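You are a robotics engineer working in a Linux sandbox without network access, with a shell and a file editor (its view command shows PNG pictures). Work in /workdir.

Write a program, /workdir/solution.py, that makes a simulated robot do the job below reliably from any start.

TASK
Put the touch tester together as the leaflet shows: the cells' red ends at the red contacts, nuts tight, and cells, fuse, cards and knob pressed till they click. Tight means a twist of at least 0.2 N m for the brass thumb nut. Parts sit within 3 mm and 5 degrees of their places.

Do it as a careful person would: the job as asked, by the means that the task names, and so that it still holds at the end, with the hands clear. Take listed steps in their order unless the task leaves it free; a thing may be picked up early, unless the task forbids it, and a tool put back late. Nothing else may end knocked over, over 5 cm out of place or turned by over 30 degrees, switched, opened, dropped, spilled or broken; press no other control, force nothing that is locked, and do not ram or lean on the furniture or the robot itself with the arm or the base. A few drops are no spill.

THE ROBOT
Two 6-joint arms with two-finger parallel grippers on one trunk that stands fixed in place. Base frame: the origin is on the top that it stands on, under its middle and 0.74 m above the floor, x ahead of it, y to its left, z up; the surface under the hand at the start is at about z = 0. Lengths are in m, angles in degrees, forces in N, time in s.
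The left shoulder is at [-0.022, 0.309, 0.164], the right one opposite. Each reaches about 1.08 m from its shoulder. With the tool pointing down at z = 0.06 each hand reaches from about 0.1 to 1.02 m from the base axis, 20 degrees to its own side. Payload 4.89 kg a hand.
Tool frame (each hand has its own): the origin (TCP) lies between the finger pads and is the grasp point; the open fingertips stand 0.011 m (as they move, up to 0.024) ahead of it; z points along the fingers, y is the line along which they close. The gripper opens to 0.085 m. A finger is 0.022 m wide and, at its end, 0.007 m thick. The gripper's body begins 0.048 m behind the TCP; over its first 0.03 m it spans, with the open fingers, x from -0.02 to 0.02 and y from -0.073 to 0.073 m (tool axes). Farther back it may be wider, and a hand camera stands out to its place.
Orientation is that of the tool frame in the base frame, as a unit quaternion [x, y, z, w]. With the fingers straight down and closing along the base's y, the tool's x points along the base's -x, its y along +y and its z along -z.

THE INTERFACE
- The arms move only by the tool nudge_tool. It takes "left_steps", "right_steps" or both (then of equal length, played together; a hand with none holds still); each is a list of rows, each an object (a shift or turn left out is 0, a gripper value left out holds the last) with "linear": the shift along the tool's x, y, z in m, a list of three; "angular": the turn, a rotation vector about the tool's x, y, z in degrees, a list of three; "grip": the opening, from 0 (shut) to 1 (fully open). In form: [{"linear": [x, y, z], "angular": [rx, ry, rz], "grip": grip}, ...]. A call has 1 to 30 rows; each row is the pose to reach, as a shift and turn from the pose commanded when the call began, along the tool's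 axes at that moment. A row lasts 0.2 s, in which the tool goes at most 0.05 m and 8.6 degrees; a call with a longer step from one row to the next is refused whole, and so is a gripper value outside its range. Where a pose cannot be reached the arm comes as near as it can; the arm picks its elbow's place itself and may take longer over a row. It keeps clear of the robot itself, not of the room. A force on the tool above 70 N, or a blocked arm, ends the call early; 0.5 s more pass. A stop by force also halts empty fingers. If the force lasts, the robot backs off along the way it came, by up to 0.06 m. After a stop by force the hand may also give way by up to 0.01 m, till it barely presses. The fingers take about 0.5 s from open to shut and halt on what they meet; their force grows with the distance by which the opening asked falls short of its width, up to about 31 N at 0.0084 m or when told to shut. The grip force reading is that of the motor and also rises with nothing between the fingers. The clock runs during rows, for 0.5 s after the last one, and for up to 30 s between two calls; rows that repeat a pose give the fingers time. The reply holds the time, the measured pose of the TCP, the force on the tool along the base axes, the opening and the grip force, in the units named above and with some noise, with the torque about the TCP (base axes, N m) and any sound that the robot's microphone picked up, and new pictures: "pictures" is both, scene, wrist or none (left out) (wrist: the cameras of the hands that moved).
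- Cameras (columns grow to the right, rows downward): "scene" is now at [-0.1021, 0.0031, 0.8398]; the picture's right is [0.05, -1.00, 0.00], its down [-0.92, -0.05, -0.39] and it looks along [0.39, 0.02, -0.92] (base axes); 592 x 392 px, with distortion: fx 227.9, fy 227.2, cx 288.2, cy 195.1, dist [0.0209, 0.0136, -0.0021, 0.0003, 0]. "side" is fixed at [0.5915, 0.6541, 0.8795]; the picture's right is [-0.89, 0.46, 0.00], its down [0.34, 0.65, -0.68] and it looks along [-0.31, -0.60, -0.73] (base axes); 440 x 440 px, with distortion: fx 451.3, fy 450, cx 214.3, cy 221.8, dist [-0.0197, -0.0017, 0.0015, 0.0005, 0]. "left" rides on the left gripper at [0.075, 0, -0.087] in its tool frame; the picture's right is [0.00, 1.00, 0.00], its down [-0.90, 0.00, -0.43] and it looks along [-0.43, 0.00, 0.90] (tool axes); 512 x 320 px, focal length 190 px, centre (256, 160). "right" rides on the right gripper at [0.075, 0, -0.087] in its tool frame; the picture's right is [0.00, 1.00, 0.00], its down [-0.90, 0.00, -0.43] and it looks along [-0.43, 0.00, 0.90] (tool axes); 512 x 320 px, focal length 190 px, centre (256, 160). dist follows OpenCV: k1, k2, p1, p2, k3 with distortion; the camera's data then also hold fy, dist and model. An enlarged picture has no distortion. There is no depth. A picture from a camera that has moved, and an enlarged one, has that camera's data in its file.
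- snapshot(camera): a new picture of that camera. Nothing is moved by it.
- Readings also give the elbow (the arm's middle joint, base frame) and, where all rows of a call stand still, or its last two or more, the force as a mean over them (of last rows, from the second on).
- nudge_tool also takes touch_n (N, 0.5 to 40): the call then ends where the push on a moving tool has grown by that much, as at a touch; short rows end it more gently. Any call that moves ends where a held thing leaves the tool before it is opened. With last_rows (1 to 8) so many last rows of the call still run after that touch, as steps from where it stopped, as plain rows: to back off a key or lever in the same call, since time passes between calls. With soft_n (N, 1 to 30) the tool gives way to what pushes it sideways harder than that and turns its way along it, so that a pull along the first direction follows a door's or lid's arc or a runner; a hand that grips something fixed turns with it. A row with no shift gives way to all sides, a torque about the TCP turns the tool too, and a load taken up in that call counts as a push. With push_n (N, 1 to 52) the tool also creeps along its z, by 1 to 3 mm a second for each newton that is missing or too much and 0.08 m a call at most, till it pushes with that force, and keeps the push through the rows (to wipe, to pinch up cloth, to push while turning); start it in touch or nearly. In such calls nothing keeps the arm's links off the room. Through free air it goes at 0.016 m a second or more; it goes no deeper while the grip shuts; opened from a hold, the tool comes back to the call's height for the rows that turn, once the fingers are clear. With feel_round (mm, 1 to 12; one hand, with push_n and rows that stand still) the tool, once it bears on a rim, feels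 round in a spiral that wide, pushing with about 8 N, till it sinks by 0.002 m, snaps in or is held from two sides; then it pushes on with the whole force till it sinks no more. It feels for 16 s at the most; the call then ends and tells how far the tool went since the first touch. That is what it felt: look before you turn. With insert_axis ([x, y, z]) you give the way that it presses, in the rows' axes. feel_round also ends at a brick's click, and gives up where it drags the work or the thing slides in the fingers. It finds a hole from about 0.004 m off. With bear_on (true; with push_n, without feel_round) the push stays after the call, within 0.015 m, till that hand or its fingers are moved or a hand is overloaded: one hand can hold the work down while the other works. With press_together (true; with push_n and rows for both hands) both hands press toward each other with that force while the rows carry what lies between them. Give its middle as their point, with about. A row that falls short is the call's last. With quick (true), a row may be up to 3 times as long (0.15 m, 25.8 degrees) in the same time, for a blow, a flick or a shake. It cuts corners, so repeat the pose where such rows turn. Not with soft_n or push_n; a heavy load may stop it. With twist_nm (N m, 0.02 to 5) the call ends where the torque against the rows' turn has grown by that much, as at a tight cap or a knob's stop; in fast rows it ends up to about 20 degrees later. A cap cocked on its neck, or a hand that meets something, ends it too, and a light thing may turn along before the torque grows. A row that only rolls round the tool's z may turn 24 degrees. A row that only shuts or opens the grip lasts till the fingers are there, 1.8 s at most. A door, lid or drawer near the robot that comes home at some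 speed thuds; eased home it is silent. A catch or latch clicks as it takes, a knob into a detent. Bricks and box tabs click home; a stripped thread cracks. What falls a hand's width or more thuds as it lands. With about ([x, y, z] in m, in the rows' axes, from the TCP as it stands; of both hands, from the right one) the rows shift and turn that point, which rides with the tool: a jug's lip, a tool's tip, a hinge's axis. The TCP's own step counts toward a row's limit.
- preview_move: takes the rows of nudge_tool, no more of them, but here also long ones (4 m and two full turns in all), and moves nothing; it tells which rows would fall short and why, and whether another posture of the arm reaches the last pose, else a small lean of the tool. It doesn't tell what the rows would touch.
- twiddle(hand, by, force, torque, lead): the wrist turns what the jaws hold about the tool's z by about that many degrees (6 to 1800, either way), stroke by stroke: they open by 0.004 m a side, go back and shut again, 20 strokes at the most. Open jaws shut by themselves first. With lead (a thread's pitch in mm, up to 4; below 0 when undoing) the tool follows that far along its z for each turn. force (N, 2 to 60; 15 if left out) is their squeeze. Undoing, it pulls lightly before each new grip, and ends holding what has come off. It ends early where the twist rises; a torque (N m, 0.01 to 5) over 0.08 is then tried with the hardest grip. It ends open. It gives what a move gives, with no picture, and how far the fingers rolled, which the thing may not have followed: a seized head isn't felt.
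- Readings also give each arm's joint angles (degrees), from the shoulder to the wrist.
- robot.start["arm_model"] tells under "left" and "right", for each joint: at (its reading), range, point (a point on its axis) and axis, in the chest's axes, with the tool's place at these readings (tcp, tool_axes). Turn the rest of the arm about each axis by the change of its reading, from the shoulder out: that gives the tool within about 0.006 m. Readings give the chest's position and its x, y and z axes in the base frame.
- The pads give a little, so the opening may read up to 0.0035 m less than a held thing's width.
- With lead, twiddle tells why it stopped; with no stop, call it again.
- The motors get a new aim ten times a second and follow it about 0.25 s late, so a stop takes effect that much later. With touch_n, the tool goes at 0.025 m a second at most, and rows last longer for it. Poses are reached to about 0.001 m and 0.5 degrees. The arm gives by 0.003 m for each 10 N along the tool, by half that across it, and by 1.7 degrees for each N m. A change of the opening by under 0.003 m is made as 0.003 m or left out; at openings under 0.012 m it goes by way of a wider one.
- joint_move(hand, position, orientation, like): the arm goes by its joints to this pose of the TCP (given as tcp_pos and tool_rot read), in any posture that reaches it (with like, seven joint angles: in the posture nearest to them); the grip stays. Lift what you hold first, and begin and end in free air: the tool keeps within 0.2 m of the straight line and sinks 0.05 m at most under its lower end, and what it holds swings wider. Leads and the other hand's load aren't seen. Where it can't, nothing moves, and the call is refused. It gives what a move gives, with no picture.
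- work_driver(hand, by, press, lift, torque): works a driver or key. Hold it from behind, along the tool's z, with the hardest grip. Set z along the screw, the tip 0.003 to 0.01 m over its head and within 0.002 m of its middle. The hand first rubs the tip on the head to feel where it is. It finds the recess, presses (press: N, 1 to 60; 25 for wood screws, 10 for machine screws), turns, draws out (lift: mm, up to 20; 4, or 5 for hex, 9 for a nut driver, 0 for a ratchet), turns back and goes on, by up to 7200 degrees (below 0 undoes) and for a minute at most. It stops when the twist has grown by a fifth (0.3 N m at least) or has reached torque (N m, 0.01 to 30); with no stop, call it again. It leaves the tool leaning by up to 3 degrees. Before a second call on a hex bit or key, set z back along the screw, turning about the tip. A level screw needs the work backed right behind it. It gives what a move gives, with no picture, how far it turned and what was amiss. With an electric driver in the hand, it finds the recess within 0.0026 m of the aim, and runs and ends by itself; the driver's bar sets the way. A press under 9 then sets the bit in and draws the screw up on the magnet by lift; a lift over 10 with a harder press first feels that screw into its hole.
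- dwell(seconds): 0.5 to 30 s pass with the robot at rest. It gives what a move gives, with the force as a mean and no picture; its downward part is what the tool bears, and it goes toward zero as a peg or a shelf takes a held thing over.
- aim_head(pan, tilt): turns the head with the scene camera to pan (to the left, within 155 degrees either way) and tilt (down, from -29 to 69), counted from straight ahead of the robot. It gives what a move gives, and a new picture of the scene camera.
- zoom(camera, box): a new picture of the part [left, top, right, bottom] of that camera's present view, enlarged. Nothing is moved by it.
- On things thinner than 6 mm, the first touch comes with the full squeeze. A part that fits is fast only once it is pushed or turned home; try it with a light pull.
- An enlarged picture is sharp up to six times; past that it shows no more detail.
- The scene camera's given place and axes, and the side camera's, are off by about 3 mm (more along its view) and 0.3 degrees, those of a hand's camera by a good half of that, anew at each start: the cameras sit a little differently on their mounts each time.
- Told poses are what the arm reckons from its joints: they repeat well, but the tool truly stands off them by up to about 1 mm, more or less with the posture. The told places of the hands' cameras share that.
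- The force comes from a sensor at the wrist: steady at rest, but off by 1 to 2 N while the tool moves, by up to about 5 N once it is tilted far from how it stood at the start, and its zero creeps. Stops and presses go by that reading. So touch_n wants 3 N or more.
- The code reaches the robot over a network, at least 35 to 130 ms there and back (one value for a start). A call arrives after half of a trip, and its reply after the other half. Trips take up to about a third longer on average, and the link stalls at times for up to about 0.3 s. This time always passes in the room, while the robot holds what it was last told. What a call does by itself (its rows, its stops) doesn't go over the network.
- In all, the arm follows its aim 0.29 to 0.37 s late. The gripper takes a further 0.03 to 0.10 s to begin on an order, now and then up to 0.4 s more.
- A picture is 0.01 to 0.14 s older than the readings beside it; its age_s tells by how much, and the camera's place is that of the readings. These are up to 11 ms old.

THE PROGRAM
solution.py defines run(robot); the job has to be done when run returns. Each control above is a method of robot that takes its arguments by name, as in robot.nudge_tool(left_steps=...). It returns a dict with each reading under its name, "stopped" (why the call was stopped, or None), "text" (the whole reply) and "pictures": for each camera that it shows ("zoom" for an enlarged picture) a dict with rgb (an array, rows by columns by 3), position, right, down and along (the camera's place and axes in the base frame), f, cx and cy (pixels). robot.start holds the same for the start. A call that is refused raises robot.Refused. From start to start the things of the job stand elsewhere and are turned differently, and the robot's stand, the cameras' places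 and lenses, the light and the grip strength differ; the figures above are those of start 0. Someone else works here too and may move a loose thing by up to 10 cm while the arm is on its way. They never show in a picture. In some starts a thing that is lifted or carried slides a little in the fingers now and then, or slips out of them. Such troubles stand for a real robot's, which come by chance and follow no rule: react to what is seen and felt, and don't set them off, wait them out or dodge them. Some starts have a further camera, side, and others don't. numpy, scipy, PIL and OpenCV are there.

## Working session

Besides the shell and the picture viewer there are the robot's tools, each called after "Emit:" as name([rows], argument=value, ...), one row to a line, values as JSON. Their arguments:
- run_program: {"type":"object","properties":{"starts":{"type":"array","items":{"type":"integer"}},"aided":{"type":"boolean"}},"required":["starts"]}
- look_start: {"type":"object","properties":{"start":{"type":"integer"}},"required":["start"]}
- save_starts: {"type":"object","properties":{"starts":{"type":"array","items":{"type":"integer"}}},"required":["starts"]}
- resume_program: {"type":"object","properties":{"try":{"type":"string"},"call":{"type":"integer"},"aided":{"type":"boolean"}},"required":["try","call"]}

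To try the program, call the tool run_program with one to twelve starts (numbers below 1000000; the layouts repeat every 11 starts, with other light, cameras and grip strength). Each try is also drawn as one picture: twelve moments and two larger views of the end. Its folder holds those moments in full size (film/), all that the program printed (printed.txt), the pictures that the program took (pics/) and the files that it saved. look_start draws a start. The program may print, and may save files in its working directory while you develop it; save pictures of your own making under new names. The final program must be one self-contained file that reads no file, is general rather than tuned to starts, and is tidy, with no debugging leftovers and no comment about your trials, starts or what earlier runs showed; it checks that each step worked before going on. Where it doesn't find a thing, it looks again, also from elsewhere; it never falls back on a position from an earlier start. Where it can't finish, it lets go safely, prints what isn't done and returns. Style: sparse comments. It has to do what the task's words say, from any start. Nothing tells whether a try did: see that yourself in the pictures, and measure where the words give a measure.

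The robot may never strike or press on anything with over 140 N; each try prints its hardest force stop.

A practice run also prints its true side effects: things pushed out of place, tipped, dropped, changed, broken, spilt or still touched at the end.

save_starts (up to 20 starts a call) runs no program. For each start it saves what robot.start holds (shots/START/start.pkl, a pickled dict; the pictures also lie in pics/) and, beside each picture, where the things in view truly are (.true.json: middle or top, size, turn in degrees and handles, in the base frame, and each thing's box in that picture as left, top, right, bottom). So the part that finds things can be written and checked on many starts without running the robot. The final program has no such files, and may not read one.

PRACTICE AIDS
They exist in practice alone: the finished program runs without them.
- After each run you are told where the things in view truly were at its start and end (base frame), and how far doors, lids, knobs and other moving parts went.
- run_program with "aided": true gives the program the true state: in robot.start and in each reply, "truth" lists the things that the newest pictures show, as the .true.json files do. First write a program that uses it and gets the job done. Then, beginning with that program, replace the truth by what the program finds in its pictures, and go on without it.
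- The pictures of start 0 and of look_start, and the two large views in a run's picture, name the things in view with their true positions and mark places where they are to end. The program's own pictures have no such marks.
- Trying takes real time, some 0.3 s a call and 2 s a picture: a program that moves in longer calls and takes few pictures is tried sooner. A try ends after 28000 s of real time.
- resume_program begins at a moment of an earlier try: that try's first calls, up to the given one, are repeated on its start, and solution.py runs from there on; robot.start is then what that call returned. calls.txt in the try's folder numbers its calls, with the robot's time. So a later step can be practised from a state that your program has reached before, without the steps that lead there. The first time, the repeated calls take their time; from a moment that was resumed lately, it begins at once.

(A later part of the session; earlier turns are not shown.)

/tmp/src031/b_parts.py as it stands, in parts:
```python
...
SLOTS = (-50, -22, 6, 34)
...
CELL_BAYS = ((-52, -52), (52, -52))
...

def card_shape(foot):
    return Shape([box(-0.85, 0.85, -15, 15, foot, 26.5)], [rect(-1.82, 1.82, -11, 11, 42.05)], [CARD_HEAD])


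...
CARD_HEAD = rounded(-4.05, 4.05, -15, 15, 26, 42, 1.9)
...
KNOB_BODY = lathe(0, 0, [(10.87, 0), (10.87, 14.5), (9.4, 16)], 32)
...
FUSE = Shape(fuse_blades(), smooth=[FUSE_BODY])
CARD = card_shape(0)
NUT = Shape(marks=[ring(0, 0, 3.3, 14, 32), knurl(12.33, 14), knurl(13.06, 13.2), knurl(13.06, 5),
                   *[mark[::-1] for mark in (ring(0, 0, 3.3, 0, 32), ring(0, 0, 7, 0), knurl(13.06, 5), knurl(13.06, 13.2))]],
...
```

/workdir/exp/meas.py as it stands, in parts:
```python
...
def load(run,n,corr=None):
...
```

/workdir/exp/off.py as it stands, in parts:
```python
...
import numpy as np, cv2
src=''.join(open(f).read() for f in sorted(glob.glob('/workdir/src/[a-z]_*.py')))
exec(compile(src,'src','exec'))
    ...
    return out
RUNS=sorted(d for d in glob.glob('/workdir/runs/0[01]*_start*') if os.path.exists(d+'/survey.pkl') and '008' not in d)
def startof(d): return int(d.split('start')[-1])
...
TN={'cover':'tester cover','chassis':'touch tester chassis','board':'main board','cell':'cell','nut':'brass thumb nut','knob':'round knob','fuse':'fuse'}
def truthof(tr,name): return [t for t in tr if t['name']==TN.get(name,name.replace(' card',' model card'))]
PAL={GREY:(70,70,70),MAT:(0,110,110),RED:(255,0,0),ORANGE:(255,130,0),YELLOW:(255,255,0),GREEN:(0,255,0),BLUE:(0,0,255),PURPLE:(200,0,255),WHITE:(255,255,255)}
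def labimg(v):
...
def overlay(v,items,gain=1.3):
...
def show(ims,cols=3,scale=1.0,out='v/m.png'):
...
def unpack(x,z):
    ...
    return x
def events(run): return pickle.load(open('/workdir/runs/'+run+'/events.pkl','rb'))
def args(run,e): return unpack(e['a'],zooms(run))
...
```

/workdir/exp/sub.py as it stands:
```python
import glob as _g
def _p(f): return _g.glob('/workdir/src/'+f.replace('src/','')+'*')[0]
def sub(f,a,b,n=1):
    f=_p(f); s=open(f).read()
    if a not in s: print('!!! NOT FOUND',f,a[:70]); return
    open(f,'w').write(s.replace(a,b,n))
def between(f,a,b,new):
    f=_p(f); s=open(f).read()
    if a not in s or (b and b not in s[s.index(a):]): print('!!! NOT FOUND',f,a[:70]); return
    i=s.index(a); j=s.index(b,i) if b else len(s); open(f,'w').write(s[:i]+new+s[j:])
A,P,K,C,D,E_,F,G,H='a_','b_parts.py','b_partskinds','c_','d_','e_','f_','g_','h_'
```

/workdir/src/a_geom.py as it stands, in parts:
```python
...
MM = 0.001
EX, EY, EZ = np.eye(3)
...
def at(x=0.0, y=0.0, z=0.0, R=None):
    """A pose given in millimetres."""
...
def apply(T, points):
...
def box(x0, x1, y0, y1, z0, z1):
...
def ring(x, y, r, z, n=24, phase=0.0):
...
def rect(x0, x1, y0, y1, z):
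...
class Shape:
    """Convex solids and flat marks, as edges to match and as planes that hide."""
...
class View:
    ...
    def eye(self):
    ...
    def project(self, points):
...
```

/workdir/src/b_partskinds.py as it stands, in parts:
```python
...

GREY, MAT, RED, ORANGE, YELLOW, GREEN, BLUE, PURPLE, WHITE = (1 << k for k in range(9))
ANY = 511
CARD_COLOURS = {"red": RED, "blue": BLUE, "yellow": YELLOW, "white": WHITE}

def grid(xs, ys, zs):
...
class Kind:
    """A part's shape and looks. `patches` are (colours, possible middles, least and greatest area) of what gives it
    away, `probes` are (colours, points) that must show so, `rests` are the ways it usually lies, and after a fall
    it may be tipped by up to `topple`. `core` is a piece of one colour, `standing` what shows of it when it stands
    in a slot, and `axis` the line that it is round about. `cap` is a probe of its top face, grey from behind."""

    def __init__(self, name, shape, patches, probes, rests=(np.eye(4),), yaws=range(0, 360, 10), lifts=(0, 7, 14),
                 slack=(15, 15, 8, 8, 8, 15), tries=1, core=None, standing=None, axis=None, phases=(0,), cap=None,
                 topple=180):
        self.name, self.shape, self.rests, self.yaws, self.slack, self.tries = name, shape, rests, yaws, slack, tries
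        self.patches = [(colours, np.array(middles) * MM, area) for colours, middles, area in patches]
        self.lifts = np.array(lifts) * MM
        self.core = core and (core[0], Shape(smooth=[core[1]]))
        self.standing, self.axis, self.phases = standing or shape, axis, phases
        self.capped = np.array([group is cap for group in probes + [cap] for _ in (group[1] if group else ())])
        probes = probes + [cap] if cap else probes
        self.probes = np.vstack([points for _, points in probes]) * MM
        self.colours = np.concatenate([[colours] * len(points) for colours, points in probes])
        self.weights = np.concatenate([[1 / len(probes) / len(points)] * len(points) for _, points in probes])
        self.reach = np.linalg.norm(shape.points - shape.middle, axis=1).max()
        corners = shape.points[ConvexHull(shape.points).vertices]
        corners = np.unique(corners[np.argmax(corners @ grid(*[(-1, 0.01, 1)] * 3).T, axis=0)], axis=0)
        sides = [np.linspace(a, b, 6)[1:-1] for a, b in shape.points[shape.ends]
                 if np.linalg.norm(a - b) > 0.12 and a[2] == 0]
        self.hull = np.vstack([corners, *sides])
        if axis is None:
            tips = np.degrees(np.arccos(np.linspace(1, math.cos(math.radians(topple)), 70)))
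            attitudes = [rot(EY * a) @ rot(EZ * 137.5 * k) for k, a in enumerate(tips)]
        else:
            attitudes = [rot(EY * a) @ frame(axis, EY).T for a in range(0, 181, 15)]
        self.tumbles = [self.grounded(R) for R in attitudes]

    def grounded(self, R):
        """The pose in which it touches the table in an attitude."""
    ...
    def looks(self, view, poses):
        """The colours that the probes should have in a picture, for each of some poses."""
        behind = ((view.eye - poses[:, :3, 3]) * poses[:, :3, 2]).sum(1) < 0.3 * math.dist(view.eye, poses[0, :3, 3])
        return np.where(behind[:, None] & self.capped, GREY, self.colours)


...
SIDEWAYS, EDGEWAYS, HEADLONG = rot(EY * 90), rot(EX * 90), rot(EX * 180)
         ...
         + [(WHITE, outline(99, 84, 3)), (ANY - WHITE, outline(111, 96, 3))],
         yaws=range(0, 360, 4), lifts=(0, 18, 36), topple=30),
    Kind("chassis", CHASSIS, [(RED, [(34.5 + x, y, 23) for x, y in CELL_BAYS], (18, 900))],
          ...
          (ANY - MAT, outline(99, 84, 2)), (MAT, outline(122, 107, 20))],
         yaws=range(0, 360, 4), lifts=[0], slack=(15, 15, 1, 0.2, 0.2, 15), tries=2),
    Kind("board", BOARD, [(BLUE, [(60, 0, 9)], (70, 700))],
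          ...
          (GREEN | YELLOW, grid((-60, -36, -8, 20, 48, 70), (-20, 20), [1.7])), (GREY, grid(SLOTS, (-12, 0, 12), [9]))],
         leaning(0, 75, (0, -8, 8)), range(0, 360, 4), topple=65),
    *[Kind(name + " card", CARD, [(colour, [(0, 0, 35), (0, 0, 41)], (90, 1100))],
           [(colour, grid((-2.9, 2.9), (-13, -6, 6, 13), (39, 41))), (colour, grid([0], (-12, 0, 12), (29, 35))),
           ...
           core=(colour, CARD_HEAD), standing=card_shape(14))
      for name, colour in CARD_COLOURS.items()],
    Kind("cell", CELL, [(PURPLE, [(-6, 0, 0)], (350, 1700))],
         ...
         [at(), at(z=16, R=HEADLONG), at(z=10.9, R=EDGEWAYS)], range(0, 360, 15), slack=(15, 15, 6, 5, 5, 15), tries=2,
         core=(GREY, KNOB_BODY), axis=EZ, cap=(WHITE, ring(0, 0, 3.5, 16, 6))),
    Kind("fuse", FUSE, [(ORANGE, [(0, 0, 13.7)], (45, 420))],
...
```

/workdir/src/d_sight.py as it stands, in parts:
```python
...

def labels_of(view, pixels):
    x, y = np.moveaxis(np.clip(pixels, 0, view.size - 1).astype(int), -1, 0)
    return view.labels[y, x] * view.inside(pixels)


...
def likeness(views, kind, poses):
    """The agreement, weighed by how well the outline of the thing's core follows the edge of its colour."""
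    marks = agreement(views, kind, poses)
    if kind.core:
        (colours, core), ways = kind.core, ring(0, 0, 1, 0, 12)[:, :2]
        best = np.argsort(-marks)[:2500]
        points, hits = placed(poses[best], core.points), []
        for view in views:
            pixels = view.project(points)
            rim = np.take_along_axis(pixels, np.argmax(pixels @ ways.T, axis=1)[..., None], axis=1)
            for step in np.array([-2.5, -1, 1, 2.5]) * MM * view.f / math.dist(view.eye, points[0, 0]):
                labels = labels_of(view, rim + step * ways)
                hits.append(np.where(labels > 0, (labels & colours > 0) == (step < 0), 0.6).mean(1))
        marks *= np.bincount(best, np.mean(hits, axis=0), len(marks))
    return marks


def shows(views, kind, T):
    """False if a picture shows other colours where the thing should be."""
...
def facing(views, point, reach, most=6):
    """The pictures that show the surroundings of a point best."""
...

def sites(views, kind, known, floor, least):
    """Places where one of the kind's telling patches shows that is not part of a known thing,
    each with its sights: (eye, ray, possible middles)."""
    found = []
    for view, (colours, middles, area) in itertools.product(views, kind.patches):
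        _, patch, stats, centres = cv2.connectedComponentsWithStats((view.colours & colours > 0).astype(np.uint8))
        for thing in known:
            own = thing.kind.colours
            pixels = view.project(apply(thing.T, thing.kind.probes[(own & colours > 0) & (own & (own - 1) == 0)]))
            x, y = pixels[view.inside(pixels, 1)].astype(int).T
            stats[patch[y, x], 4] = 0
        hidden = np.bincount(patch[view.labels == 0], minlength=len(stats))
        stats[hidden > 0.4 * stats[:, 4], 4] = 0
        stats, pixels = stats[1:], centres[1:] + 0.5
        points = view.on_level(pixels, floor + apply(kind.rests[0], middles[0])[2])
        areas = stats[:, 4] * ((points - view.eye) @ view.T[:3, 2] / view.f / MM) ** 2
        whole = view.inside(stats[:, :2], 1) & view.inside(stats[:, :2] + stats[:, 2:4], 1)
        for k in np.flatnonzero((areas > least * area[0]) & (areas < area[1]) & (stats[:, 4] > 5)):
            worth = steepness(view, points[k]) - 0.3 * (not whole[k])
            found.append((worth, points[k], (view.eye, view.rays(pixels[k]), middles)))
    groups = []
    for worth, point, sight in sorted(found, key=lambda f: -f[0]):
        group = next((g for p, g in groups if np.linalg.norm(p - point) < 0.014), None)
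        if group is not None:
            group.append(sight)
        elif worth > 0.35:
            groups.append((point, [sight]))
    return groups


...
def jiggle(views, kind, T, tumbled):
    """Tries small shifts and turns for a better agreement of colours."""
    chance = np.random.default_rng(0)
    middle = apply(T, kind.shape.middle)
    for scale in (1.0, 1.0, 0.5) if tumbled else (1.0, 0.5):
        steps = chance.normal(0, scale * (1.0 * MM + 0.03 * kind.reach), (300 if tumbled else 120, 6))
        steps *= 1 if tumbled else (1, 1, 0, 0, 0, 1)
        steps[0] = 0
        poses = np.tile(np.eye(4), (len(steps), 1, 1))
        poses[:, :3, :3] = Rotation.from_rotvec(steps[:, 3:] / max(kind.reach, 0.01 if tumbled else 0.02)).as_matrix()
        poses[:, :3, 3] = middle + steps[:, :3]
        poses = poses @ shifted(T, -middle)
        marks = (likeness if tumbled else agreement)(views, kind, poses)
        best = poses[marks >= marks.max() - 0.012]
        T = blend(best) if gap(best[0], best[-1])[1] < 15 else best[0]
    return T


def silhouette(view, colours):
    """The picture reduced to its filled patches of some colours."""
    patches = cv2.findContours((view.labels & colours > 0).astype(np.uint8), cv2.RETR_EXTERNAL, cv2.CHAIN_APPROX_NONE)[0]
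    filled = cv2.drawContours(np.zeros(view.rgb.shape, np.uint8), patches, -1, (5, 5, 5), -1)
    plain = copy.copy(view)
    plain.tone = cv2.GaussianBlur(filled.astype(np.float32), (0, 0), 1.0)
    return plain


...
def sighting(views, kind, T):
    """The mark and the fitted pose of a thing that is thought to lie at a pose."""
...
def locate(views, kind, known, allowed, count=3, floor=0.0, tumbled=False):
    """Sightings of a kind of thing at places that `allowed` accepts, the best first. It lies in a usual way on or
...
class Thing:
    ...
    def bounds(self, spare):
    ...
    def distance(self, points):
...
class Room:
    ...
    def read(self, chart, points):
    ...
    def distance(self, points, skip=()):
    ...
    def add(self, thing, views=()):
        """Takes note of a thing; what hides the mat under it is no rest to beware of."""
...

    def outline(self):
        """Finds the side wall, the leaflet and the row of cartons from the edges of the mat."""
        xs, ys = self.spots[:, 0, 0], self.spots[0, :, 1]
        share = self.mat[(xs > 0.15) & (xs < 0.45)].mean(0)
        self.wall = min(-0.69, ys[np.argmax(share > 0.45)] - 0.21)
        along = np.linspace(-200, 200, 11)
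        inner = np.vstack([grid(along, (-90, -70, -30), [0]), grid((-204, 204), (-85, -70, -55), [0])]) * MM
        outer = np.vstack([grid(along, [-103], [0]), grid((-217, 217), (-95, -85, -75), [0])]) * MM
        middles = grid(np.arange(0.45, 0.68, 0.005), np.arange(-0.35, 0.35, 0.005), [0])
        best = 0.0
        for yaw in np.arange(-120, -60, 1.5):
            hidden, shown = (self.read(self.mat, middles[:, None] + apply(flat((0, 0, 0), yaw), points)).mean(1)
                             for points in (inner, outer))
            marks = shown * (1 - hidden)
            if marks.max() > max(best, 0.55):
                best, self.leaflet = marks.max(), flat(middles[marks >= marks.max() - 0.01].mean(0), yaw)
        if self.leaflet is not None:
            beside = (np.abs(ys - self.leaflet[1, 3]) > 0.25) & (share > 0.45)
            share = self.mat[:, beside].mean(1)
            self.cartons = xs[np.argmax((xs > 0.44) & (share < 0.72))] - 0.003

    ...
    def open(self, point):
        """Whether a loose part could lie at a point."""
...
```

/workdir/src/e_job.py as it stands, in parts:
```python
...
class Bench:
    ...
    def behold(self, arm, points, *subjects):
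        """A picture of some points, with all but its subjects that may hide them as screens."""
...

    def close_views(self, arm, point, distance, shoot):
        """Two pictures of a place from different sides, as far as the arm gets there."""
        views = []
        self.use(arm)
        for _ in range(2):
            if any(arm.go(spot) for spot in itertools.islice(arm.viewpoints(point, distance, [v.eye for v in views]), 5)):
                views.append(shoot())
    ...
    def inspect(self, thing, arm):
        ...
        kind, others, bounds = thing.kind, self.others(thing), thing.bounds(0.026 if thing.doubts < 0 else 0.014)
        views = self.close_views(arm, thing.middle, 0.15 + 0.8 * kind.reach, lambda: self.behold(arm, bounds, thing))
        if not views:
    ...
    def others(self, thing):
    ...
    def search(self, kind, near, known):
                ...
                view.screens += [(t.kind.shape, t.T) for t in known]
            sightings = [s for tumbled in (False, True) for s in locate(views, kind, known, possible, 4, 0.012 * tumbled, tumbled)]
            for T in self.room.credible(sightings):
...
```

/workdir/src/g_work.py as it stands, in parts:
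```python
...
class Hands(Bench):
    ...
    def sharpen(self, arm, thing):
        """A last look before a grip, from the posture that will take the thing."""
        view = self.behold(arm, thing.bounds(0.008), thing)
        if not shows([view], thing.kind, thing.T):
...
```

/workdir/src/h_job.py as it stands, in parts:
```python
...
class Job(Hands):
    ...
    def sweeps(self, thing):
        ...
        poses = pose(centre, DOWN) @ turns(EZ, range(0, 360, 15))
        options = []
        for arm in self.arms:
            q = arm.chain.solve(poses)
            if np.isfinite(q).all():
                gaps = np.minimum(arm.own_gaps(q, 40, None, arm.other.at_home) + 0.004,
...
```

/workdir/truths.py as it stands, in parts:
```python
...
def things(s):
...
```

```bash
cd /workdir && sed -n 95,325p src/a_geom.py; cat exp/q1.py
```

```text
# ---------------------------------------------------------------- shapes (built in millimetres)

def box(x0, x1, y0, y1, z0, z1):
    return np.array(list(itertools.product((x0, x1), (y0, y1), (z0, z1))), float)


def ring(x, y, r, z, n=24, phase=0.0):
    a = np.radians(phase) + np.arange(n) * 2 * np.pi / n
    return np.column_stack([x + r * np.cos(a), y + r * np.sin(a), np.full(n, z)])


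def lathe(x, y, profile, n=24, phase=0.0):
    return np.vstack([ring(x, y, r, z, n, phase) for r, z in profile])


def rounded(x0, x1, y0, y1, z0, z1, r):
    a = math.sqrt(2) - 1
    offsets = np.array([np.roll([1, a, a], k) for k in range(3)]) * r
    corners = box(x0 + r, x1 - r, y0 + r, y1 - r, z0 + r, z1 - r)
    signs = box(-1, 1, -1, 1, -1, 1)
    return (corners[:, None] + signs[:, None] * offsets).reshape(-1, 3)


def rect(x0, x1, y0, y1, z):
    return np.array([[x0, y0, z], [x1, y0, z], [x1, y1, z], [x0, y1, z]], float)


class Shape:
    """Convex solids and flat marks, as edges to match and as planes that hide."""

    def __init__(self, solids=(), marks=(), smooth=(), hiding=()):
        points, edges, self.planes, self.corners = [], [], [], []
        count = 0
        for kind, group in (("sharp", solids), ("smooth", smooth), ("hiding", hiding)):
            for solid in group:
                solid = np.asarray(solid, float) * MM
                hull = ConvexHull(solid)
                faces = hull.equations
                self.planes.append(np.unique(faces.round(7), axis=0))
                self.corners.append(solid)
                for i, (simplex, others) in enumerate(zip(hull.simplices, hull.neighbors)):
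                    for k, j in enumerate(others):
                        cosine = faces[i, :3] @ faces[j, :3]
                        if kind != "hiding" and i < j and cosine < 0.9999:
                            ends = np.delete(simplex, k) + count
                            edges.append((*ends, *faces[i, :3], *faces[j, :3], kind == "sharp" and cosine < 0.8))
                points.append(solid)
                count += len(solid)
        for mark in marks:
            mark = np.asarray(mark, float) * MM
            normal = unit(np.cross(mark, np.roll(mark, -1, axis=0)).sum(0))
            for k in range(len(mark)):
                edges.append((count + k, count + (k + 1) % len(mark), *normal, *normal, True))
            points.append(mark)
            count += len(mark)
        edges = np.array(edges, float).reshape(-1, 9)
        self.points = np.vstack(points)
        self.ends = edges[:, :2].astype(int)
        self.normals = edges[:, 2:8].reshape(-1, 2, 3)
        self.sharp = edges[:, 8] > 0
        self.middle = (self.points.min(0) + self.points.max(0)) / 2

    def hides(self, eye, points, grow=0.0):
        """Which points are hidden from the eye; both in the shape's own frame."""
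        hidden = np.zeros(len(points), bool)
        rays = points - eye
        length = np.linalg.norm(rays, axis=1)
        rays = rays / length[:, None]
        for planes, corners in zip(self.planes, self.corners):
            centre = corners.mean(0) - eye
            reach = np.linalg.norm(corners - corners.mean(0), axis=1).max() + 2 * abs(grow)
            near = np.flatnonzero(centre @ centre - (rays @ centre) ** 2 < reach ** 2)
            if not len(near):
                continue
            rate = rays[near] @ planes[:, :3].T
            rate[np.abs(rate) < 1e-9] = 1e-9
            t = (grow - planes[:, :3] @ eye - planes[:, 3]) / rate
            enter = np.where(rate < 0, t, 0).max(1)
            leave = np.minimum(np.where(rate > 0, t, 9).min(1), length[near])
            hidden[near] |= leave > enter
        return hidden

    def distance(self, points):
        """Lower bound of the distance of points (own frame) from the solids."""
        return np.min([(points @ p[:, :3].T + p[:, 3]).max(1) for p in self.planes], axis=0)


# ---------------------------------------------------------------- pictures and edge matching

def sight_gaps(eye, points, capsules):
    """How near the lines from the eye to the points come to capsules (rows: two ends and a radius)."""
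    ray, run, off = (points - eye)[:, None], capsules[:, 3:6] - capsules[:, :3], eye - capsules[:, :3]
    rr, cc, rc = (ray * ray).sum(-1), (run * run).sum(-1) + 1e-9, (ray * run).sum(-1)
    ro, co = (ray * off).sum(-1), (run * off).sum(-1)
    s = np.clip((rc * co - ro * cc) / np.maximum(rr * cc - rc * rc, 1e-15), 0, 1)
    t = np.clip((rc * s + co) / cc, 0, 1)
    s = np.clip((rc * t - ro) / rr, 0, 1)
    return (np.linalg.norm(off + ray * s[..., None] - run * t[..., None], axis=-1) - capsules[:, 6]).min(1, initial=1.0)


class View:
    """A picture with its camera pose; `screens` (shape, pose) and `bars` (capsules) block the sight."""

    def __init__(self, picture, correction=None):
        self.rgb = np.asarray(picture["rgb"])
        self.size = np.array(self.rgb.shape[1::-1])
        self.f = float(picture["f"])
        self.centre = np.array([picture["cx"], picture["cy"]], float)
        axes = np.column_stack([picture[k] for k in ("right", "down", "along")])
        u, _, vt = np.linalg.svd(axes)
        self.told = pose(picture["position"], u @ vt)
        self.T = self.told if correction is None else self.told @ correction
        self.screens = []
        self.bars = np.zeros((0, 7))
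        self.colours = self.labels = None
        self.tone = cv2.GaussianBlur(np.sqrt(self.rgb.astype(np.float32) + 12), (0, 0), 0.7)

    @property
    def eye(self):
        return self.T[:3, 3]

    def project(self, points):
        local = (np.asarray(points) - self.eye) @ self.T[:3, :3]
        return local[..., :2] / np.maximum(local[..., 2:], 1e-4) * self.f + self.centre

    def rays(self, pixels):
        xy = (np.asarray(pixels, float) - self.centre) / self.f
        return np.concatenate([xy, np.ones_like(xy[..., :1])], -1) @ self.T[:3, :3].T

    def on_level(self, pixels, z):
        rays = self.rays(pixels)
        return self.eye + rays * ((z - self.eye[2]) / np.minimum(rays[..., 2:], -1e-3))

    def inside(self, pixels, margin=0.0):
        return np.all((pixels >= margin) & (pixels <= self.size - margin), axis=-1)

    def blocked(self, points, grow=0.6 * MM):
        hidden = sight_gaps(self.eye, points, self.bars) < 0
        for shape, T in self.screens:
            back = inv(T)
            hidden |= shape.hides(apply(back, self.eye), apply(back, points), grow)
        return hidden

    def sample(self, image, pixels):
        grid = (np.asarray(pixels) - 0.5).astype(np.float32)
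        grid = grid[:, None] if grid.ndim == 2 else grid
        values = cv2.remap(image, grid[..., 0], grid[..., 1], cv2.INTER_LINEAR, borderMode=cv2.BORDER_REPLICATE)
        return values[:, 0] if np.ndim(pixels) == 2 else values


def edge_samples(view, shape, T, spacing=4.0):
    """Visible points on the shape's edges: edge numbers, fractions along them, own-frame points, picture normals."""
    eye = apply(inv(T), view.eye)
    a, b = shape.points[shape.ends[:, 0]], shape.points[shape.ends[:, 1]]
    facing = np.einsum("ijk,ik->ij", shape.normals, eye - a) > 0
    shown = (facing[:, 0] != facing[:, 1]) | (facing[:, 0] & shape.sharp)
    ahead = np.minimum(*[(apply(T, e) - view.eye) @ view.T[:3, 2] for e in (a, b)]) > 0.01
    run = view.project(apply(T, b)) - view.project(apply(T, a))
    length = np.linalg.norm(run, axis=1)
    edges = np.flatnonzero(shown & ahead & (length > 0.3))
    counts = np.floor(np.minimum(length[edges], 2000) / spacing + (edges * 0.618) % 1).astype(int)
    index = np.repeat(edges, counts)
    fraction = (np.arange(len(index)) - np.repeat(np.cumsum(counts) - counts, counts) + 0.5) / np.repeat(counts, counts)
    points = a[index] + (b - a)[index] * fraction[:, None]
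    keep = np.flatnonzero(view.inside(view.project(apply(T, points)), 3))
    keep = keep[~shape.hides(eye, points[keep], -0.05 * MM)]
    keep = keep[~view.blocked(apply(T, points[keep]))]
    along = run[index[keep]] / length[index[keep], None]
    return index[keep], fraction[keep], points[keep], np.column_stack([along[:, 1], -along[:, 0]])


def edge_offsets(view, pixels, normals, width):
    """Offset along each normal to the likeliest edge within about `width` pixels, and its weight."""
    reach = int(math.ceil(2.2 * width)) + 2
    steps = np.arange(-reach, reach + 1, dtype=float)
    line = pixels[:, None] + normals[:, None] * steps[None, :, None]
    along = np.column_stack([-normals[:, 1], normals[:, 0]])[:, None]
    profile = sum(view.sample(view.tone, line + along * k) for k in (-1.5, 0, 1.5)) / 3
    slope = np.linalg.norm(profile[:, 2:] - profile[:, :-2], axis=2)
    left, mid, right = slope[:, :-2], slope[:, 1:-1], slope[:, 2:]
    offsets = steps[2:-2] + 0.5 * (right - left) / np.maximum(2 * mid - left - right, 1e-6)
    offsets = np.clip(offsets, steps[2:-2] - 0.5, steps[2:-2] + 0.5)
    strength = mid ** 2 / (mid ** 2 + 0.7 ** 2) * ((mid >= left) & (mid > right))
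    best = np.argmax(strength * np.exp(-0.5 * (offsets / (1.5 * width)) ** 2), axis=1)
    rows = np.arange(len(best))
    return offsets[rows, best], strength[rows, best]


FREE = (15, 15, 15, 15, 15, 15)
UPRIGHT = (15, 15, 0.5, 0.15, 0.15, 15)


def fit(views, shape, T, slack=UPRIGHT, width=6.0, axes=None):
    """Refines a pose on the pictures' edges. `slack` is how far (mm, degrees) it may plausibly move
    along and about `axes` (default: the base axes). Returns the pose and the share of edges that match."""
    axes = np.eye(3) if axes is None else axes
    shapes = shape if isinstance(shape, list) else [shape] * len(views)
    slack = np.maximum(np.array(slack, float), 1e-3)
    moved = np.zeros(6)
    widths = [max(width * 0.7 ** k, 1.0) for k in range(int(math.log(max(width, 1)) / 0.357) + 4)]
    score = 0.0
    for w in widths:
        pivot = apply(T, shapes[0].middle)
        rows, offsets, strengths = [], [], []
        for view, shape in zip(views, shapes):
            _, _, points, normals = edge_samples(view, shape, T, 3.0 + 0.5 * w)
            if len(points) < 5:
                continue
            world = apply(T, points)
            pixels = view.project(world)
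            offset, strength = edge_offsets(view, pixels, normals, w)
            motions = [np.broadcast_to(e * MM, world.shape) for e in axes.T]
            motions += [np.cross(e, world - pivot) * math.radians(1) for e in axes.T]
            rows.append(np.column_stack([((view.project(world + 0.01 * m) - pixels) * normals).sum(1) * 100
                                         for m in motions]))
            offsets.append(offset)
            strengths.append(strength)
        if not rows:
            return T, 0.0
        J, offset, strength = np.vstack(rows), np.concatenate(offsets), np.concatenate(strengths)
        step = np.zeros(6)
        for scale in (2.0, 1.2, 0.8, 0.6):
            weight = strength / (1 + ((offset - J @ step) / (scale * w)) ** 2) ** 2 / (4.0 * w ** 2)
            step = np.linalg.solve(J.T @ (J * weight[:, None]) + np.diag(slack ** -2.0),
                                   J.T @ (weight * offset) - moved * slack ** -2.0)
        moved += step
        turn = rot(axes @ step[3:])
        T = pose(pivot + turn @ (T[:3, 3] - pivot) + axes @ step[:3] * MM, turn @ T[:3, :3])
        score = float(np.mean(strength * (np.abs(offset - J @ step) < 1.2)))
    return T, score
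exec(open('/workdir/exp/off.py').read())
# perception regression on the saved surveys
for d in RUNS[int(sys.argv[1])::2]:
    views=prep(loadsurvey(d)); room=Room(); room.feet=[c.base for c in CH.values()]; room.chart(views); room.outline(); t0=time.time()
    for v in views: v.screens+=room.backdrop(); blank(v)
    tr=truth(startof(d)); out=[]
    for kind in KINDS.values():
        for T in room.credible(locate(views,kind,room.things,room.open,5))[:NUMBERS.get(kind.name,1)]:
            t=Thing(kind,at_rest(kind,T)); room.add(t); c=[np.linalg.norm(t.middle-x['centre']) for x in truthof(tr,kind.name)]
            if not c or min(c)>0.006 or (kind.axis is EZ and T[2,2]<0.9): out.append((kind.name,t.middle.round(3),c and round(min(c),3),T[2,2].round(2)))
    print(d[-8:],len(room.things),round(time.time()-t0),out)
```

```bash
cd /workdir && mkdir -p /tmp/src032 && cp src/* /tmp/src032/
cat > /tmp/e.py <<'E'
exec(open('/workdir/exp/sub.py').read())
sub(P,'''def card_shape(foot):
    return Shape([box(-0.85, 0.85, -15, 15, foot, 26.5)], [rect(-1.82, 1.82, -11, 11, 42.05)], [CARD_HEAD])
''','''def card_blade(foot):
    return box(-0.85, 0.85, -15, 15, foot, 26.5)
''')
sub(P,'''CARD = card_shape(0)
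''','''CARD_TAG, CARD_CONTACTS = rect(-1.82, 1.82, -11, 11, 42.05), rect(-12.9, 12.9, 1.1, 7, 0.87)[:, [2, 0, 1]]
CARD = Shape([card_blade(0)], [CARD_TAG, CARD_CONTACTS, CARD_CONTACTS * (-1, -1, 1)], [CARD_HEAD])
STANDING_CARD = Shape([card_blade(14)], [CARD_TAG], [CARD_HEAD])
''')
sub(K,'''GREY, MAT, RED, ORANGE, YELLOW, GREEN, BLUE, PURPLE, WHITE = (1 << k for k in range(9))
ANY = 511
''','''GREY, MAT, RED, ORANGE, YELLOW, GREEN, BLUE, PURPLE, WHITE, EXPECTED = (1 << k for k in range(10))
ANY = 1023
''')
between(K,'''    it may be tipped by up to `topple`.''','''        self.probes = np.vstack''','''    it may be tipped by up to `topple`. `core` is (colours, *solids) of its main piece, `coat` lists (colours, solid)
    from the bottom up, `standing` is what shows of it in a slot, and `axis` the line that it is round about.
    `face` is a probe that shows only from some sides: (colours, points, those sides, the colours from elsewhere)."""

    def __init__(self, name, shape, patches, probes, rests=(np.eye(4),), yaws=range(0, 360, 10), lifts=(0, 7, 14),
                 slack=(15, 15, 8, 8, 8, 15), tries=1, core=None, coat=None, standing=None, axis=None, phases=(0,),
                 face=None, topple=180):
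        self.name, self.shape, self.rests, self.yaws, self.slack, self.tries = name, shape, rests, yaws, slack, tries
        self.patches = [(colours, np.array(middles) * MM, area) for colours, middles, area in patches]
        self.lifts = np.array(lifts) * MM
        self.core = core and (core[0], Shape(smooth=core[1:]))
        self.coat = [(colours, solid * MM) for colours, solid in coat or [(core[0], np.vstack(core[1:]))]]
        self.standing, self.axis, self.phases, self.face = standing or shape, axis, phases, face
        probes = probes + [face[:2]] if face else probes
''')
between(K,'''        behind = ((view.eye''','''

def outline''','''        colours = np.tile(self.colours, (len(poses), 1))
        if self.face:
            _, points, sides, otherwise = self.face
            toward = np.einsum("ij,ijk->ik", view.eye - poses[:, :3, 3], poses[:, :3, :3])
            colours[(toward @ np.transpose(sides)).max(1) < 0.35 * np.linalg.norm(toward, axis=1), -len(points):] = otherwise
        return colours
''')
sub(K,'''         yaws=range(0, 360, 4), lifts=(0, 18, 36), topple=30),''','''         yaws=range(0, 360, 4), lifts=(0, 18, 36), topple=30,
         coat=[(WHITE, box(-105, 105, -90, 90, 0, 3)), (GREY, rect(-62, 46, 49, 77, 3)), (GREY, box(-32, 32, -36, -24, 3, 28)),
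               *[(colour, rect(x - 9, x + 9, 52, 74, 3)) for x, colour in zip(SLOTS, CARD_COLOURS.values())]]),''')
sub(K,'''slack=(15, 15, 1, 0.2, 0.2, 15), tries=2),''','''slack=(15, 15, 1, 0.2, 0.2, 15), tries=2,
         coat=[(GREY | WHITE, box(-105, 105, -90, 90, 0, 36)),
               *[(RED, box(x + 32, x + 37, y - 8, y + 8, 8, 27)) for x, y in CELL_BAYS]]),''')
sub(K,'''range(0, 360, 4), topple=65),''','''range(0, 360, 4), topple=65,
         coat=[(GREEN | YELLOW | GREY | WHITE, box(-75, 75, -25, 25, 0, 12)), (BLUE, box(53, 67, -7, 7, 2, 14))]),''')
between(K,'''    *[Kind(name + " card"''','''      for name, colour in CARD''','''    *[Kind(name + " card", CARD, [(colour, [(0, 0, 23), (0, 0, 35), (0, 0, 41)], (90, 2000))]
           + [(YELLOW, [(0, 0, 4)], (70, 300))] * (colour == WHITE),
           [(colour, grid((-2.9, 2.9), (-13, -6, 6, 13), (39, 41))), (colour, grid([0], (-12, 0, 12), (20, 29, 35))),
            (ANY - colour, grid([0], (-24, 24), [38]))],
           [at(z=5), at(z=4.05, R=SIDEWAYS), at(z=42, R=HEADLONG), at(z=15, R=EDGEWAYS)], tries=2,
           core=(colour, CARD_HEAD, card_blade(0)), standing=STANDING_CARD,
           face=(YELLOW | GREY, grid([0], np.linspace(-12, 12, 12), [4]), (EX, -EX), ANY))
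''')
sub(K,'''core=(GREY, KNOB_BODY), axis=EZ, cap=(WHITE, ring(0, 0, 3.5, 16, 6))),''','''core=(GREY, KNOB_BODY), axis=EZ, face=(WHITE, ring(0, 0, 3.5, 16, 6), [EZ], GREY)),''')
sub(K,'''        self.tumbles = [self.grounded(R) for R in attitudes]''','''        self.tumbles = [self.grounded(R) for R in attitudes + [T[:3, :3] for T in rests]]''')
sub(D,'''def labels_of(view''','''def expect(view, things):
    """Marks the pixels whose colours are those of known things."""
    coats = np.zeros_like(view.colours)
    for thing in things:
        for colours, solid in thing.kind.coat:
            corners = np.clip(view.project(apply(thing.T, solid)), -9000, 9000).astype(np.int32)
            cv2.fillConvexPoly(coats, cv2.convexHull(corners), colours)
    spare = np.ones((2 * int(3 * MM * view.f / view.eye[2]) + 1,) * 2)
    coats = sum(cv2.dilate(coats & (1 << k), spare) for k in range(9))
    view.colours = np.where(view.colours & coats, view.colours | EXPECTED, view.colours % EXPECTED)
    view.labels = view.colours * (view.labels > 0)


def novel(labels, colours):
    return (labels & colours > 0) & (labels < EXPECTED)


def labels_of(view''')
sub(D,'''hits.append(np.where(labels > 0, (labels & colours > 0) == (step < 0), 0.6).mean(1))''','''hits.append(np.where(labels > 0, labels & (colours if step < 0 else ANY - colours) > 0, 0.6).mean(1))''')
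between(D,'''def sites(''','''        hidden = np.bincount''','''def sites(views, kind, floor, least):
    """Places where one of the kind's telling patches shows that is not part of a known thing,
    each with its sights: (eye, ray, possible middles)."""
    found = []
    for view, (colours, middles, area) in itertools.product(views, kind.patches):
        gaps = np.ones((1 + int(1.5 * MM * view.f / view.eye[2]),) * 2)
        mask = cv2.morphologyEx(novel(view.colours, colours).astype(np.uint8), cv2.MORPH_CLOSE, gaps)
        _, patch, stats, centres = cv2.connectedComponentsWithStats(mask)
''')
sub(D,'''cv2.findContours((view.labels & colours > 0).astype(np.uint8)''','''cv2.findContours(novel(view.labels, colours).astype(np.uint8)''')
sub(D,'''    options = []
    for point, sights in sites(views, kind, known, floor, 0.4 if tumbled else 1):''','''    options = []
    for view in views:
        expect(view, known)
    for point, sights in sites(views, kind, floor, 0.4 if tumbled else 1):''')
sub(D,'''        middle = apply(T, kind.shape.middle)
        if all(np.linalg.norm(middle - apply(U, kind.shape.middle)) > 0.014 for _, U in distinct):''','''        middle, within = apply(T, kind.shape.middle), apply(T, kind.probes[kind.colours & MAT == 0])
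        if all(np.linalg.norm(middle - apply(U, kind.shape.middle)) > 0.014 for _, U in distinct) and \\
                all(np.mean(thing.distance(within) < -1 * MM) < 0.25 for thing in known):''')
sub(E_,'''    def close_views(self''','''    def study(self, arm, thing, bounds):
        view = self.behold(arm, bounds, thing)
        expect(view, self.others(thing))
        return view

    def close_views(self''')
sub(E_,'lambda: self.behold(arm, bounds, thing))','lambda: self.study(arm, thing, bounds))')
sub(E_,'''            sightings = [s for tumbled in (False, True) for s in locate(views, kind, known, possible, 4, 0.012 * tumbled, tumbled)]''','''            sightings = [sight for floor, tumbled in ((0, False), (0.025, False), (0.012, True))
                         for sight in locate(views, kind, known, possible, 4, floor, tumbled)]''')
sub(G,'view = self.behold(arm, thing.bounds(0.008), thing)','view = self.study(arm, thing, thing.bounds(0.008))')
E
python /tmp/e.py; (python exp/q1.py 0 > /tmp/q0 2>&1 & python exp/q1.py 1 > /tmp/q1 2>&1; wait); cat /tmp/q0 /tmp/q1
```

```text
9_start5 13 12 []
0_start1 13 13 []
_start14 13 14 []
0_start4 13 13 []
0_start8 13 11 []
0_start0 13 13 []
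_start10 13 10 [('cell', array([ 0.469, -0.497,  0.015]), np.float64(0.006), np.float64(0.99)), ('nut', array([0.461, 0.216, 0.011]), np.float64(0.006), np.float64(0.07))]
0_start2 13 11 [('knob', array([0.197, 0.442, 0.008]), np.float64(0.002), np.float64(-1.0))]
0_start6 13 12 [('knob', array([0.196, 0.454, 0.011]), np.float64(0.005), np.float64(-1.0))]
```

```bash
cd /workdir && sed 's#/workdir/src/#/tmp/src032/#' exp/off.py > /tmp/off_old.py && sed 's#/workdir/exp/off.py#/tmp/off_old.py#' exp/q1.py > /tmp/q1_old.py && (python /tmp/q1_old.py 0 > /tmp/q0 2>&1 & python /tmp/q1_old.py 1 > /tmp/q1 2>&1; wait); cat /tmp/q0 /tmp/q1
```

```text
9_start5 13 10 []
0_start1 13 11 []
_start14 13 12 [('knob', array([0.117, 0.317, 0.008]), np.float64(0.001), np.float64(-1.0))]
0_start4 13 11 []
0_start8 13 10 [('knob', array([0.159, 0.482, 0.008]), np.float64(0.002), np.float64(-1.0))]
0_start0 13 11 []
_start10 13 9 [('cell', array([ 0.469, -0.497,  0.015]), np.float64(0.006), np.float64(0.99)), ('nut', array([0.459, 0.209, 0.009]), np.float64(0.003), np.float64(-1.0))]
0_start2 13 10 [('knob', array([0.197, 0.442, 0.008]), np.float64(0.002), np.float64(-1.0))]
0_start6 13 10 [('nut', array([0.101, 0.297, 0.011]), np.float64(0.007), np.float64(1.0)), ('knob', array([0.195, 0.454, 0.011]), np.float64(0.005), np.float64(-1.0))]
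```

```bash
cd /workdir && cat > exp/t2.py <<'E'
# t2.py RUNPREFIX kindword part parts [search] : replays recorded inspections/searches against the truth; bad or lying ones go to v/mPART.png
exec(open(os.environ.get('OFF','/workdir/exp/off.py')).read()) if (os:=__import__('os')) else 0
import collections as co
runs=sorted(d.split('/')[-1] for d in glob.glob('/workdir/runs/'+sys.argv[1]+'*') if os.path.exists(d+'/events.pkl'))[int(sys.argv[3])::int(sys.argv[4])]
by='search' if 'search' in sys.argv else 'inspect'; ims=[]; stats=[]
for run in runs:
    E=events(run); seen=co.Counter(); done=set()
    for i,e in enumerate(E):
        if e['f']!='locate' or e['by']!=by or e['n'] in done: continue
        name=e['a'][1]['kind']; done.add(e['n'])
        if not any(w in name for w in sys.argv[2].split(',')): continue
        cs=[np.array(t[1]) for t in e['truth'] if t[0]==TN.get(name,name.replace(' card',' model card'))]
        key=(name,str([(c*100).round() for c in cs])); seen[key]+=1
        if seen[key]>2: continue
        a=args(run,e); views,kind,known=a[:3]; t0=time.time()
        if 'expect' in globals():
            for v in views: expect(v,known)
        if by=='inspect':
            T0=unpack(E[i-1]['a'][2],{}); m0=apply(T0,kind.shape.middle); floor=a[5]
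            if not cs or min(np.linalg.norm(c-m0) for c in cs)>0.035: continue
            near=lambda p: math.dist(p[:2],m0[:2])<kind.reach+0.025
            found=[sighting(views,kind,T0),*locate(views,kind,known,near,2,floor)]
            if any(x['n']==e['n'] and x['k'].get('tumbled') for x in E) or max(m for m,_ in found)<0.3: found+=locate(views,kind,known,near,2,floor,tumbled=True)
            mark,T=max(found,key=lambda s:s[0]); ok=mark>0.22 and shows(views,kind,T); tol=2.5
        else:
            found=[s for f,t in ((0,False),(0.025,False),(0.012,True)) for s in locate(views,kind,known,lambda p:p[0]<0.5,4,f,t)]
            mark,T=max(found,key=lambda s:s[0],default=(0,np.eye(4))); ok=mark>0.15; tol=12
        err=min([np.linalg.norm(apply(T,kind.shape.middle)-c)*1000 for c in cs],default=-1); stats.append((mark,err))
        bad=not ok or err>tol or err<0
        if bad or (T[2,2]<0.9 and 'all' in sys.argv):
            print(run[2:],e['n'],name,'BAD' if bad else '','mark %.2f'%mark,ok,'err %.1f'%err,[(c*1000).round().tolist() for c in cs],T[2,:3].round(1),'%.0fs'%(time.time()-t0),flush=True)
            c=min(cs,key=lambda c:np.linalg.norm(c-T[:3,3])) if cs else T[:3,3]
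            for v in facing(views,c,0.02,1):
                im=overlay(v,[(kind.shape,T)]); x,y=np.clip(v.project(c),0,v.size).astype(int); h=int(1.5*kind.reach*v.f/math.dist(v.eye,c))
                im=cv2.resize(np.pad(im,((h,h),(h,h),(0,0)))[y:y+2*h,x:x+2*h],(200,200)); cv2.putText(im,f'{run[-2:]} {e["n"]} {mark:.2f}',(2,12),0,0.45,(0,255,0)); ims.append(im)
s=np.array(stats); print(len(s),'median mark %.2f err %.2f'%tuple(np.median(s,axis=0)))
pickle.dump(ims,open('/tmp/ims%s.pkl'%sys.argv[3],'wb'))
E
cat > t2.sh <<'E'
(python exp/t2.py $1 $2 0 2 $3 $4 > /tmp/q0 2>&1 & python exp/t2.py $1 $2 1 2 $3 $4 > /tmp/q1 2>&1; wait); cat /tmp/q0 /tmp/q1
python -c "
exec(open('/workdir/exp/off.py').read())
ims=sum([pickle.load(open('/tmp/ims%d.pkl'%k,'rb')) for k in (0,1)],[])
if ims: show(ims,8,1.0)"
E
chmod +x t2.sh; time ./t2.sh 032 card all
```

```text
2_start44 987 red card  mark 0.50 True err 0.9 [[276.0, -159.0, 43.0]] [-1. -0.  0.] 4s
2_start44 996 red card BAD mark 0.15 False err 27.4 [[276.0, -159.0, 43.0]] [ 0.9 -0.4  0.1] 5s
2_start44 1175 blue card BAD mark 0.29 True err 3.5 [[266.0, -42.0, 49.0]] [ 0.  -0.1  1. ] 5s
2_start46 928 blue card  mark 0.69 True err 1.8 [[369.0, 56.0, 43.0]] [-1. -0. -0.] 5s
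2_start46 950 blue card  mark 0.41 True err 2.0 [[107.0, 114.0, 4.0]] [-1.  0.  0.] 8s
2_start48 1035 blue card  mark 0.54 True err 0.9 [[438.0, -150.0, 4.0]] [-1. -0.  0.] 4s
2_start48 1043 blue card  mark 0.57 True err 1.2 [[438.0, -150.0, 4.0]] [-1. -0. -0.] 9s
2_start50 1238 white card  mark 0.75 True err 0.3 [[148.0, -116.0, 4.0]] [ 1.  0. -0.] 10s
2_start54 795 red card BAD mark 0.28 True err 25.4 [[454.0, -271.0, 4.0]] [-1.  -0.   0.1] 8s
2_start54 804 red card BAD mark 0.16 False err 9.9 [[454.0, -271.0, 4.0]] [-1.  -0.1  0. ] 8s
2_start54 929 blue card BAD mark 0.63 True err 2.9 [[303.0, -446.0, 26.0]] [-0.  0.  1.] 1s
2_start54 961 blue card BAD mark 0.13 False err 8.0 [[361.0, -97.0, 43.0]] [-0.  1. -0.] 4s
2_start54 969 blue card BAD mark 0.42 True err 14.2 [[361.0, -97.0, 43.0]] [-1.   0.   0.1] 4s
2_start54 1011 blue card BAD mark 0.30 True err 3.2 [[325.0, -142.0, 37.0]] [ 0.1 -0.   1. ] 4s
38 median mark 0.66 err 0.93
2_start45 936 red card  mark 0.57 True err 1.4 [[76.0, 127.0, 4.0]] [-1.  0. -0.] 4s
2_start45 981 red card  mark 0.58 True err 1.5 [[356.0, 225.0, 4.0]] [-1.  0.  0.] 7s
2_start45 1026 red card  mark 0.52 True err 1.6 [[321.0, 167.0, 4.0]] [-1.  0.  0.] 4s
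2_start47 854 blue card BAD mark 0.14 False err 12.4 [[358.0, -16.0, 43.0]] [ 0.7 -0.   0.7] 5s
2_start47 863 blue card  mark 0.62 True err 1.4 [[358.0, -16.0, 43.0]] [-1. -0. -0.] 5s
2_start51 813 red card  mark 0.62 True err 1.4 [[331.0, 197.0, 4.0]] [-1.  0. -0.] 8s
2_start51 831 red card  mark 0.43 True err 0.7 [[331.0, 197.0, 4.0]] [-1.  0.  0.] 4s
2_start51 1179 white card  mark 0.63 True err 1.2 [[330.0, -59.0, 4.0]] [-1.  0.  0.] 6s
2_start51 1225 white card  mark 0.65 True err 0.6 [[331.0, -89.0, 4.0]] [-1. -0. -0.] 3s
2_start51 1276 white card  mark 0.63 True err 0.9 [[329.0, -90.0, 4.0]] [-1.  0. -0.] 6s
2_start53 860 blue card  mark 0.67 True err 1.0 [[253.0, 146.0, 43.0]] [-1. -0. -0.] 5s
2_start53 868 blue card  mark 0.70 True err 1.1 [[253.0, 146.0, 43.0]] [-1. -0.  0.] 5s
34 median mark 0.68 err 1.03
real	2m6.042s
user	3m48.448s
sys	0m9.326s
```

View /workdir/v/m.png

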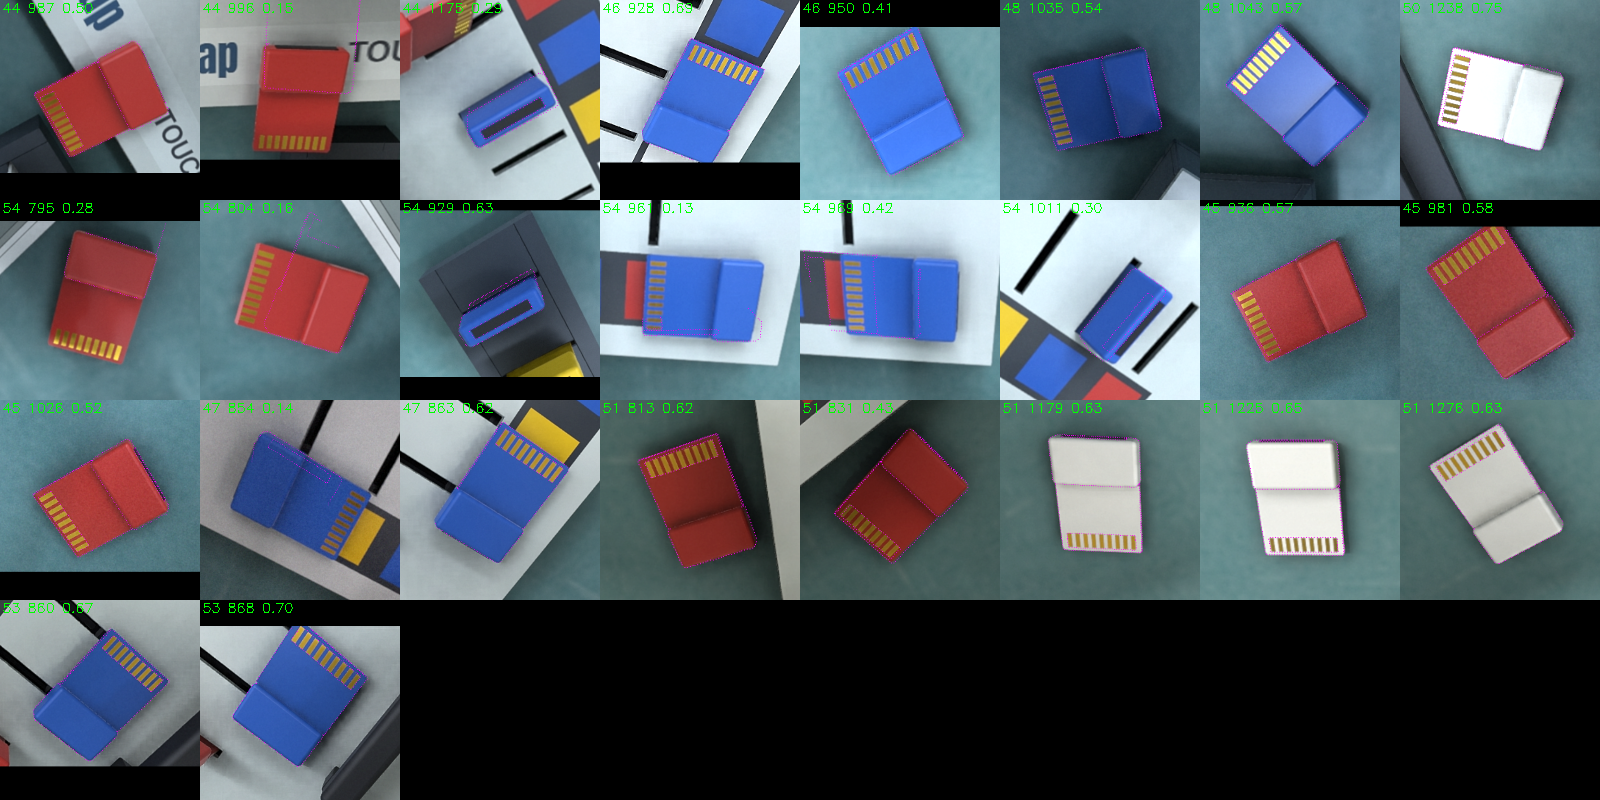

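```bash
cd /workdir && cat > /tmp/a.py <<'E'
exec(open('/workdir/exp/off.py').read())
ims=[]
for run,n in (('032_start44',996),('032_start54',795),('032_start54',804),('032_start54',961),('032_start54',969),('032_start47',854)):
    E=events(run); i=[k for k,e in enumerate(E) if e['n']==n and e['f']=='locate'][0]; e=E[i]; a=args(run,e); views,kind,known=a[:3]
    T0=unpack(E[i-1]['a'][2],{}); m0=apply(T0,kind.shape.middle)
    for v in views: expect(v,known); v.labels0=v.labels; v.labels=v.labels%512; ims.append(cv2.resize(labimg(v),(384,240))); v.labels=v.labels0
    print(run,n,'floor',round(a[5],3),m0.round(3),[(p.round(3),len(s)) for p,s in sites(views,kind,a[5],0.4)],[(v.eye-m0).round(2) for v in views])
show(ims,4,1)
E
python /tmp/a.py
```

```text
032_start44 996 floor 0.025 [ 0.278 -0.133  0.042] [(array([ 0.273, -0.153,  0.053]), 2)] [array([0.05, 0.04, 0.16]), array([-0.05,  0.04,  0.16])]
032_start54 795 floor 0.0 [ 0.443 -0.259  0.004] [(array([ 0.46 , -0.274,  0.028]), 1), (array([ 0.445, -0.268,  0.028]), 1)] [array([-0.06,  0.01,  0.16]), array([ 0.04, -0.02,  0.16])]
032_start54 804 floor 0.0 [ 0.472 -0.289  0.004] [(array([ 0.455, -0.266,  0.028]), 1), (array([ 0.46 , -0.285,  0.028]), 1)] [array([ 0.01, -0.06,  0.16]), array([-0.02,  0.06,  0.16])]
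032_start54 961 floor 0.025 [ 0.362 -0.071  0.04 ] [(array([ 0.358, -0.096,  0.053]), 2)] [array([-0.04, -0.05,  0.16]), array([-0.04,  0.05,  0.16])]
032_start54 969 floor 0.029 [ 0.36  -0.116  0.04 ] [(array([ 0.357, -0.092,  0.057]), 2)] [array([-0.04,  0.05,  0.16]), array([-0.04, -0.05,  0.16])]
032_start47 854 floor 0.0 [ 0.366 -0.02   0.027] [(array([ 0.362, -0.02 ,  0.028]), 2)] [array([ 0.02, -0.06,  0.16]), array([-0.06,  0.02,  0.16])]
```

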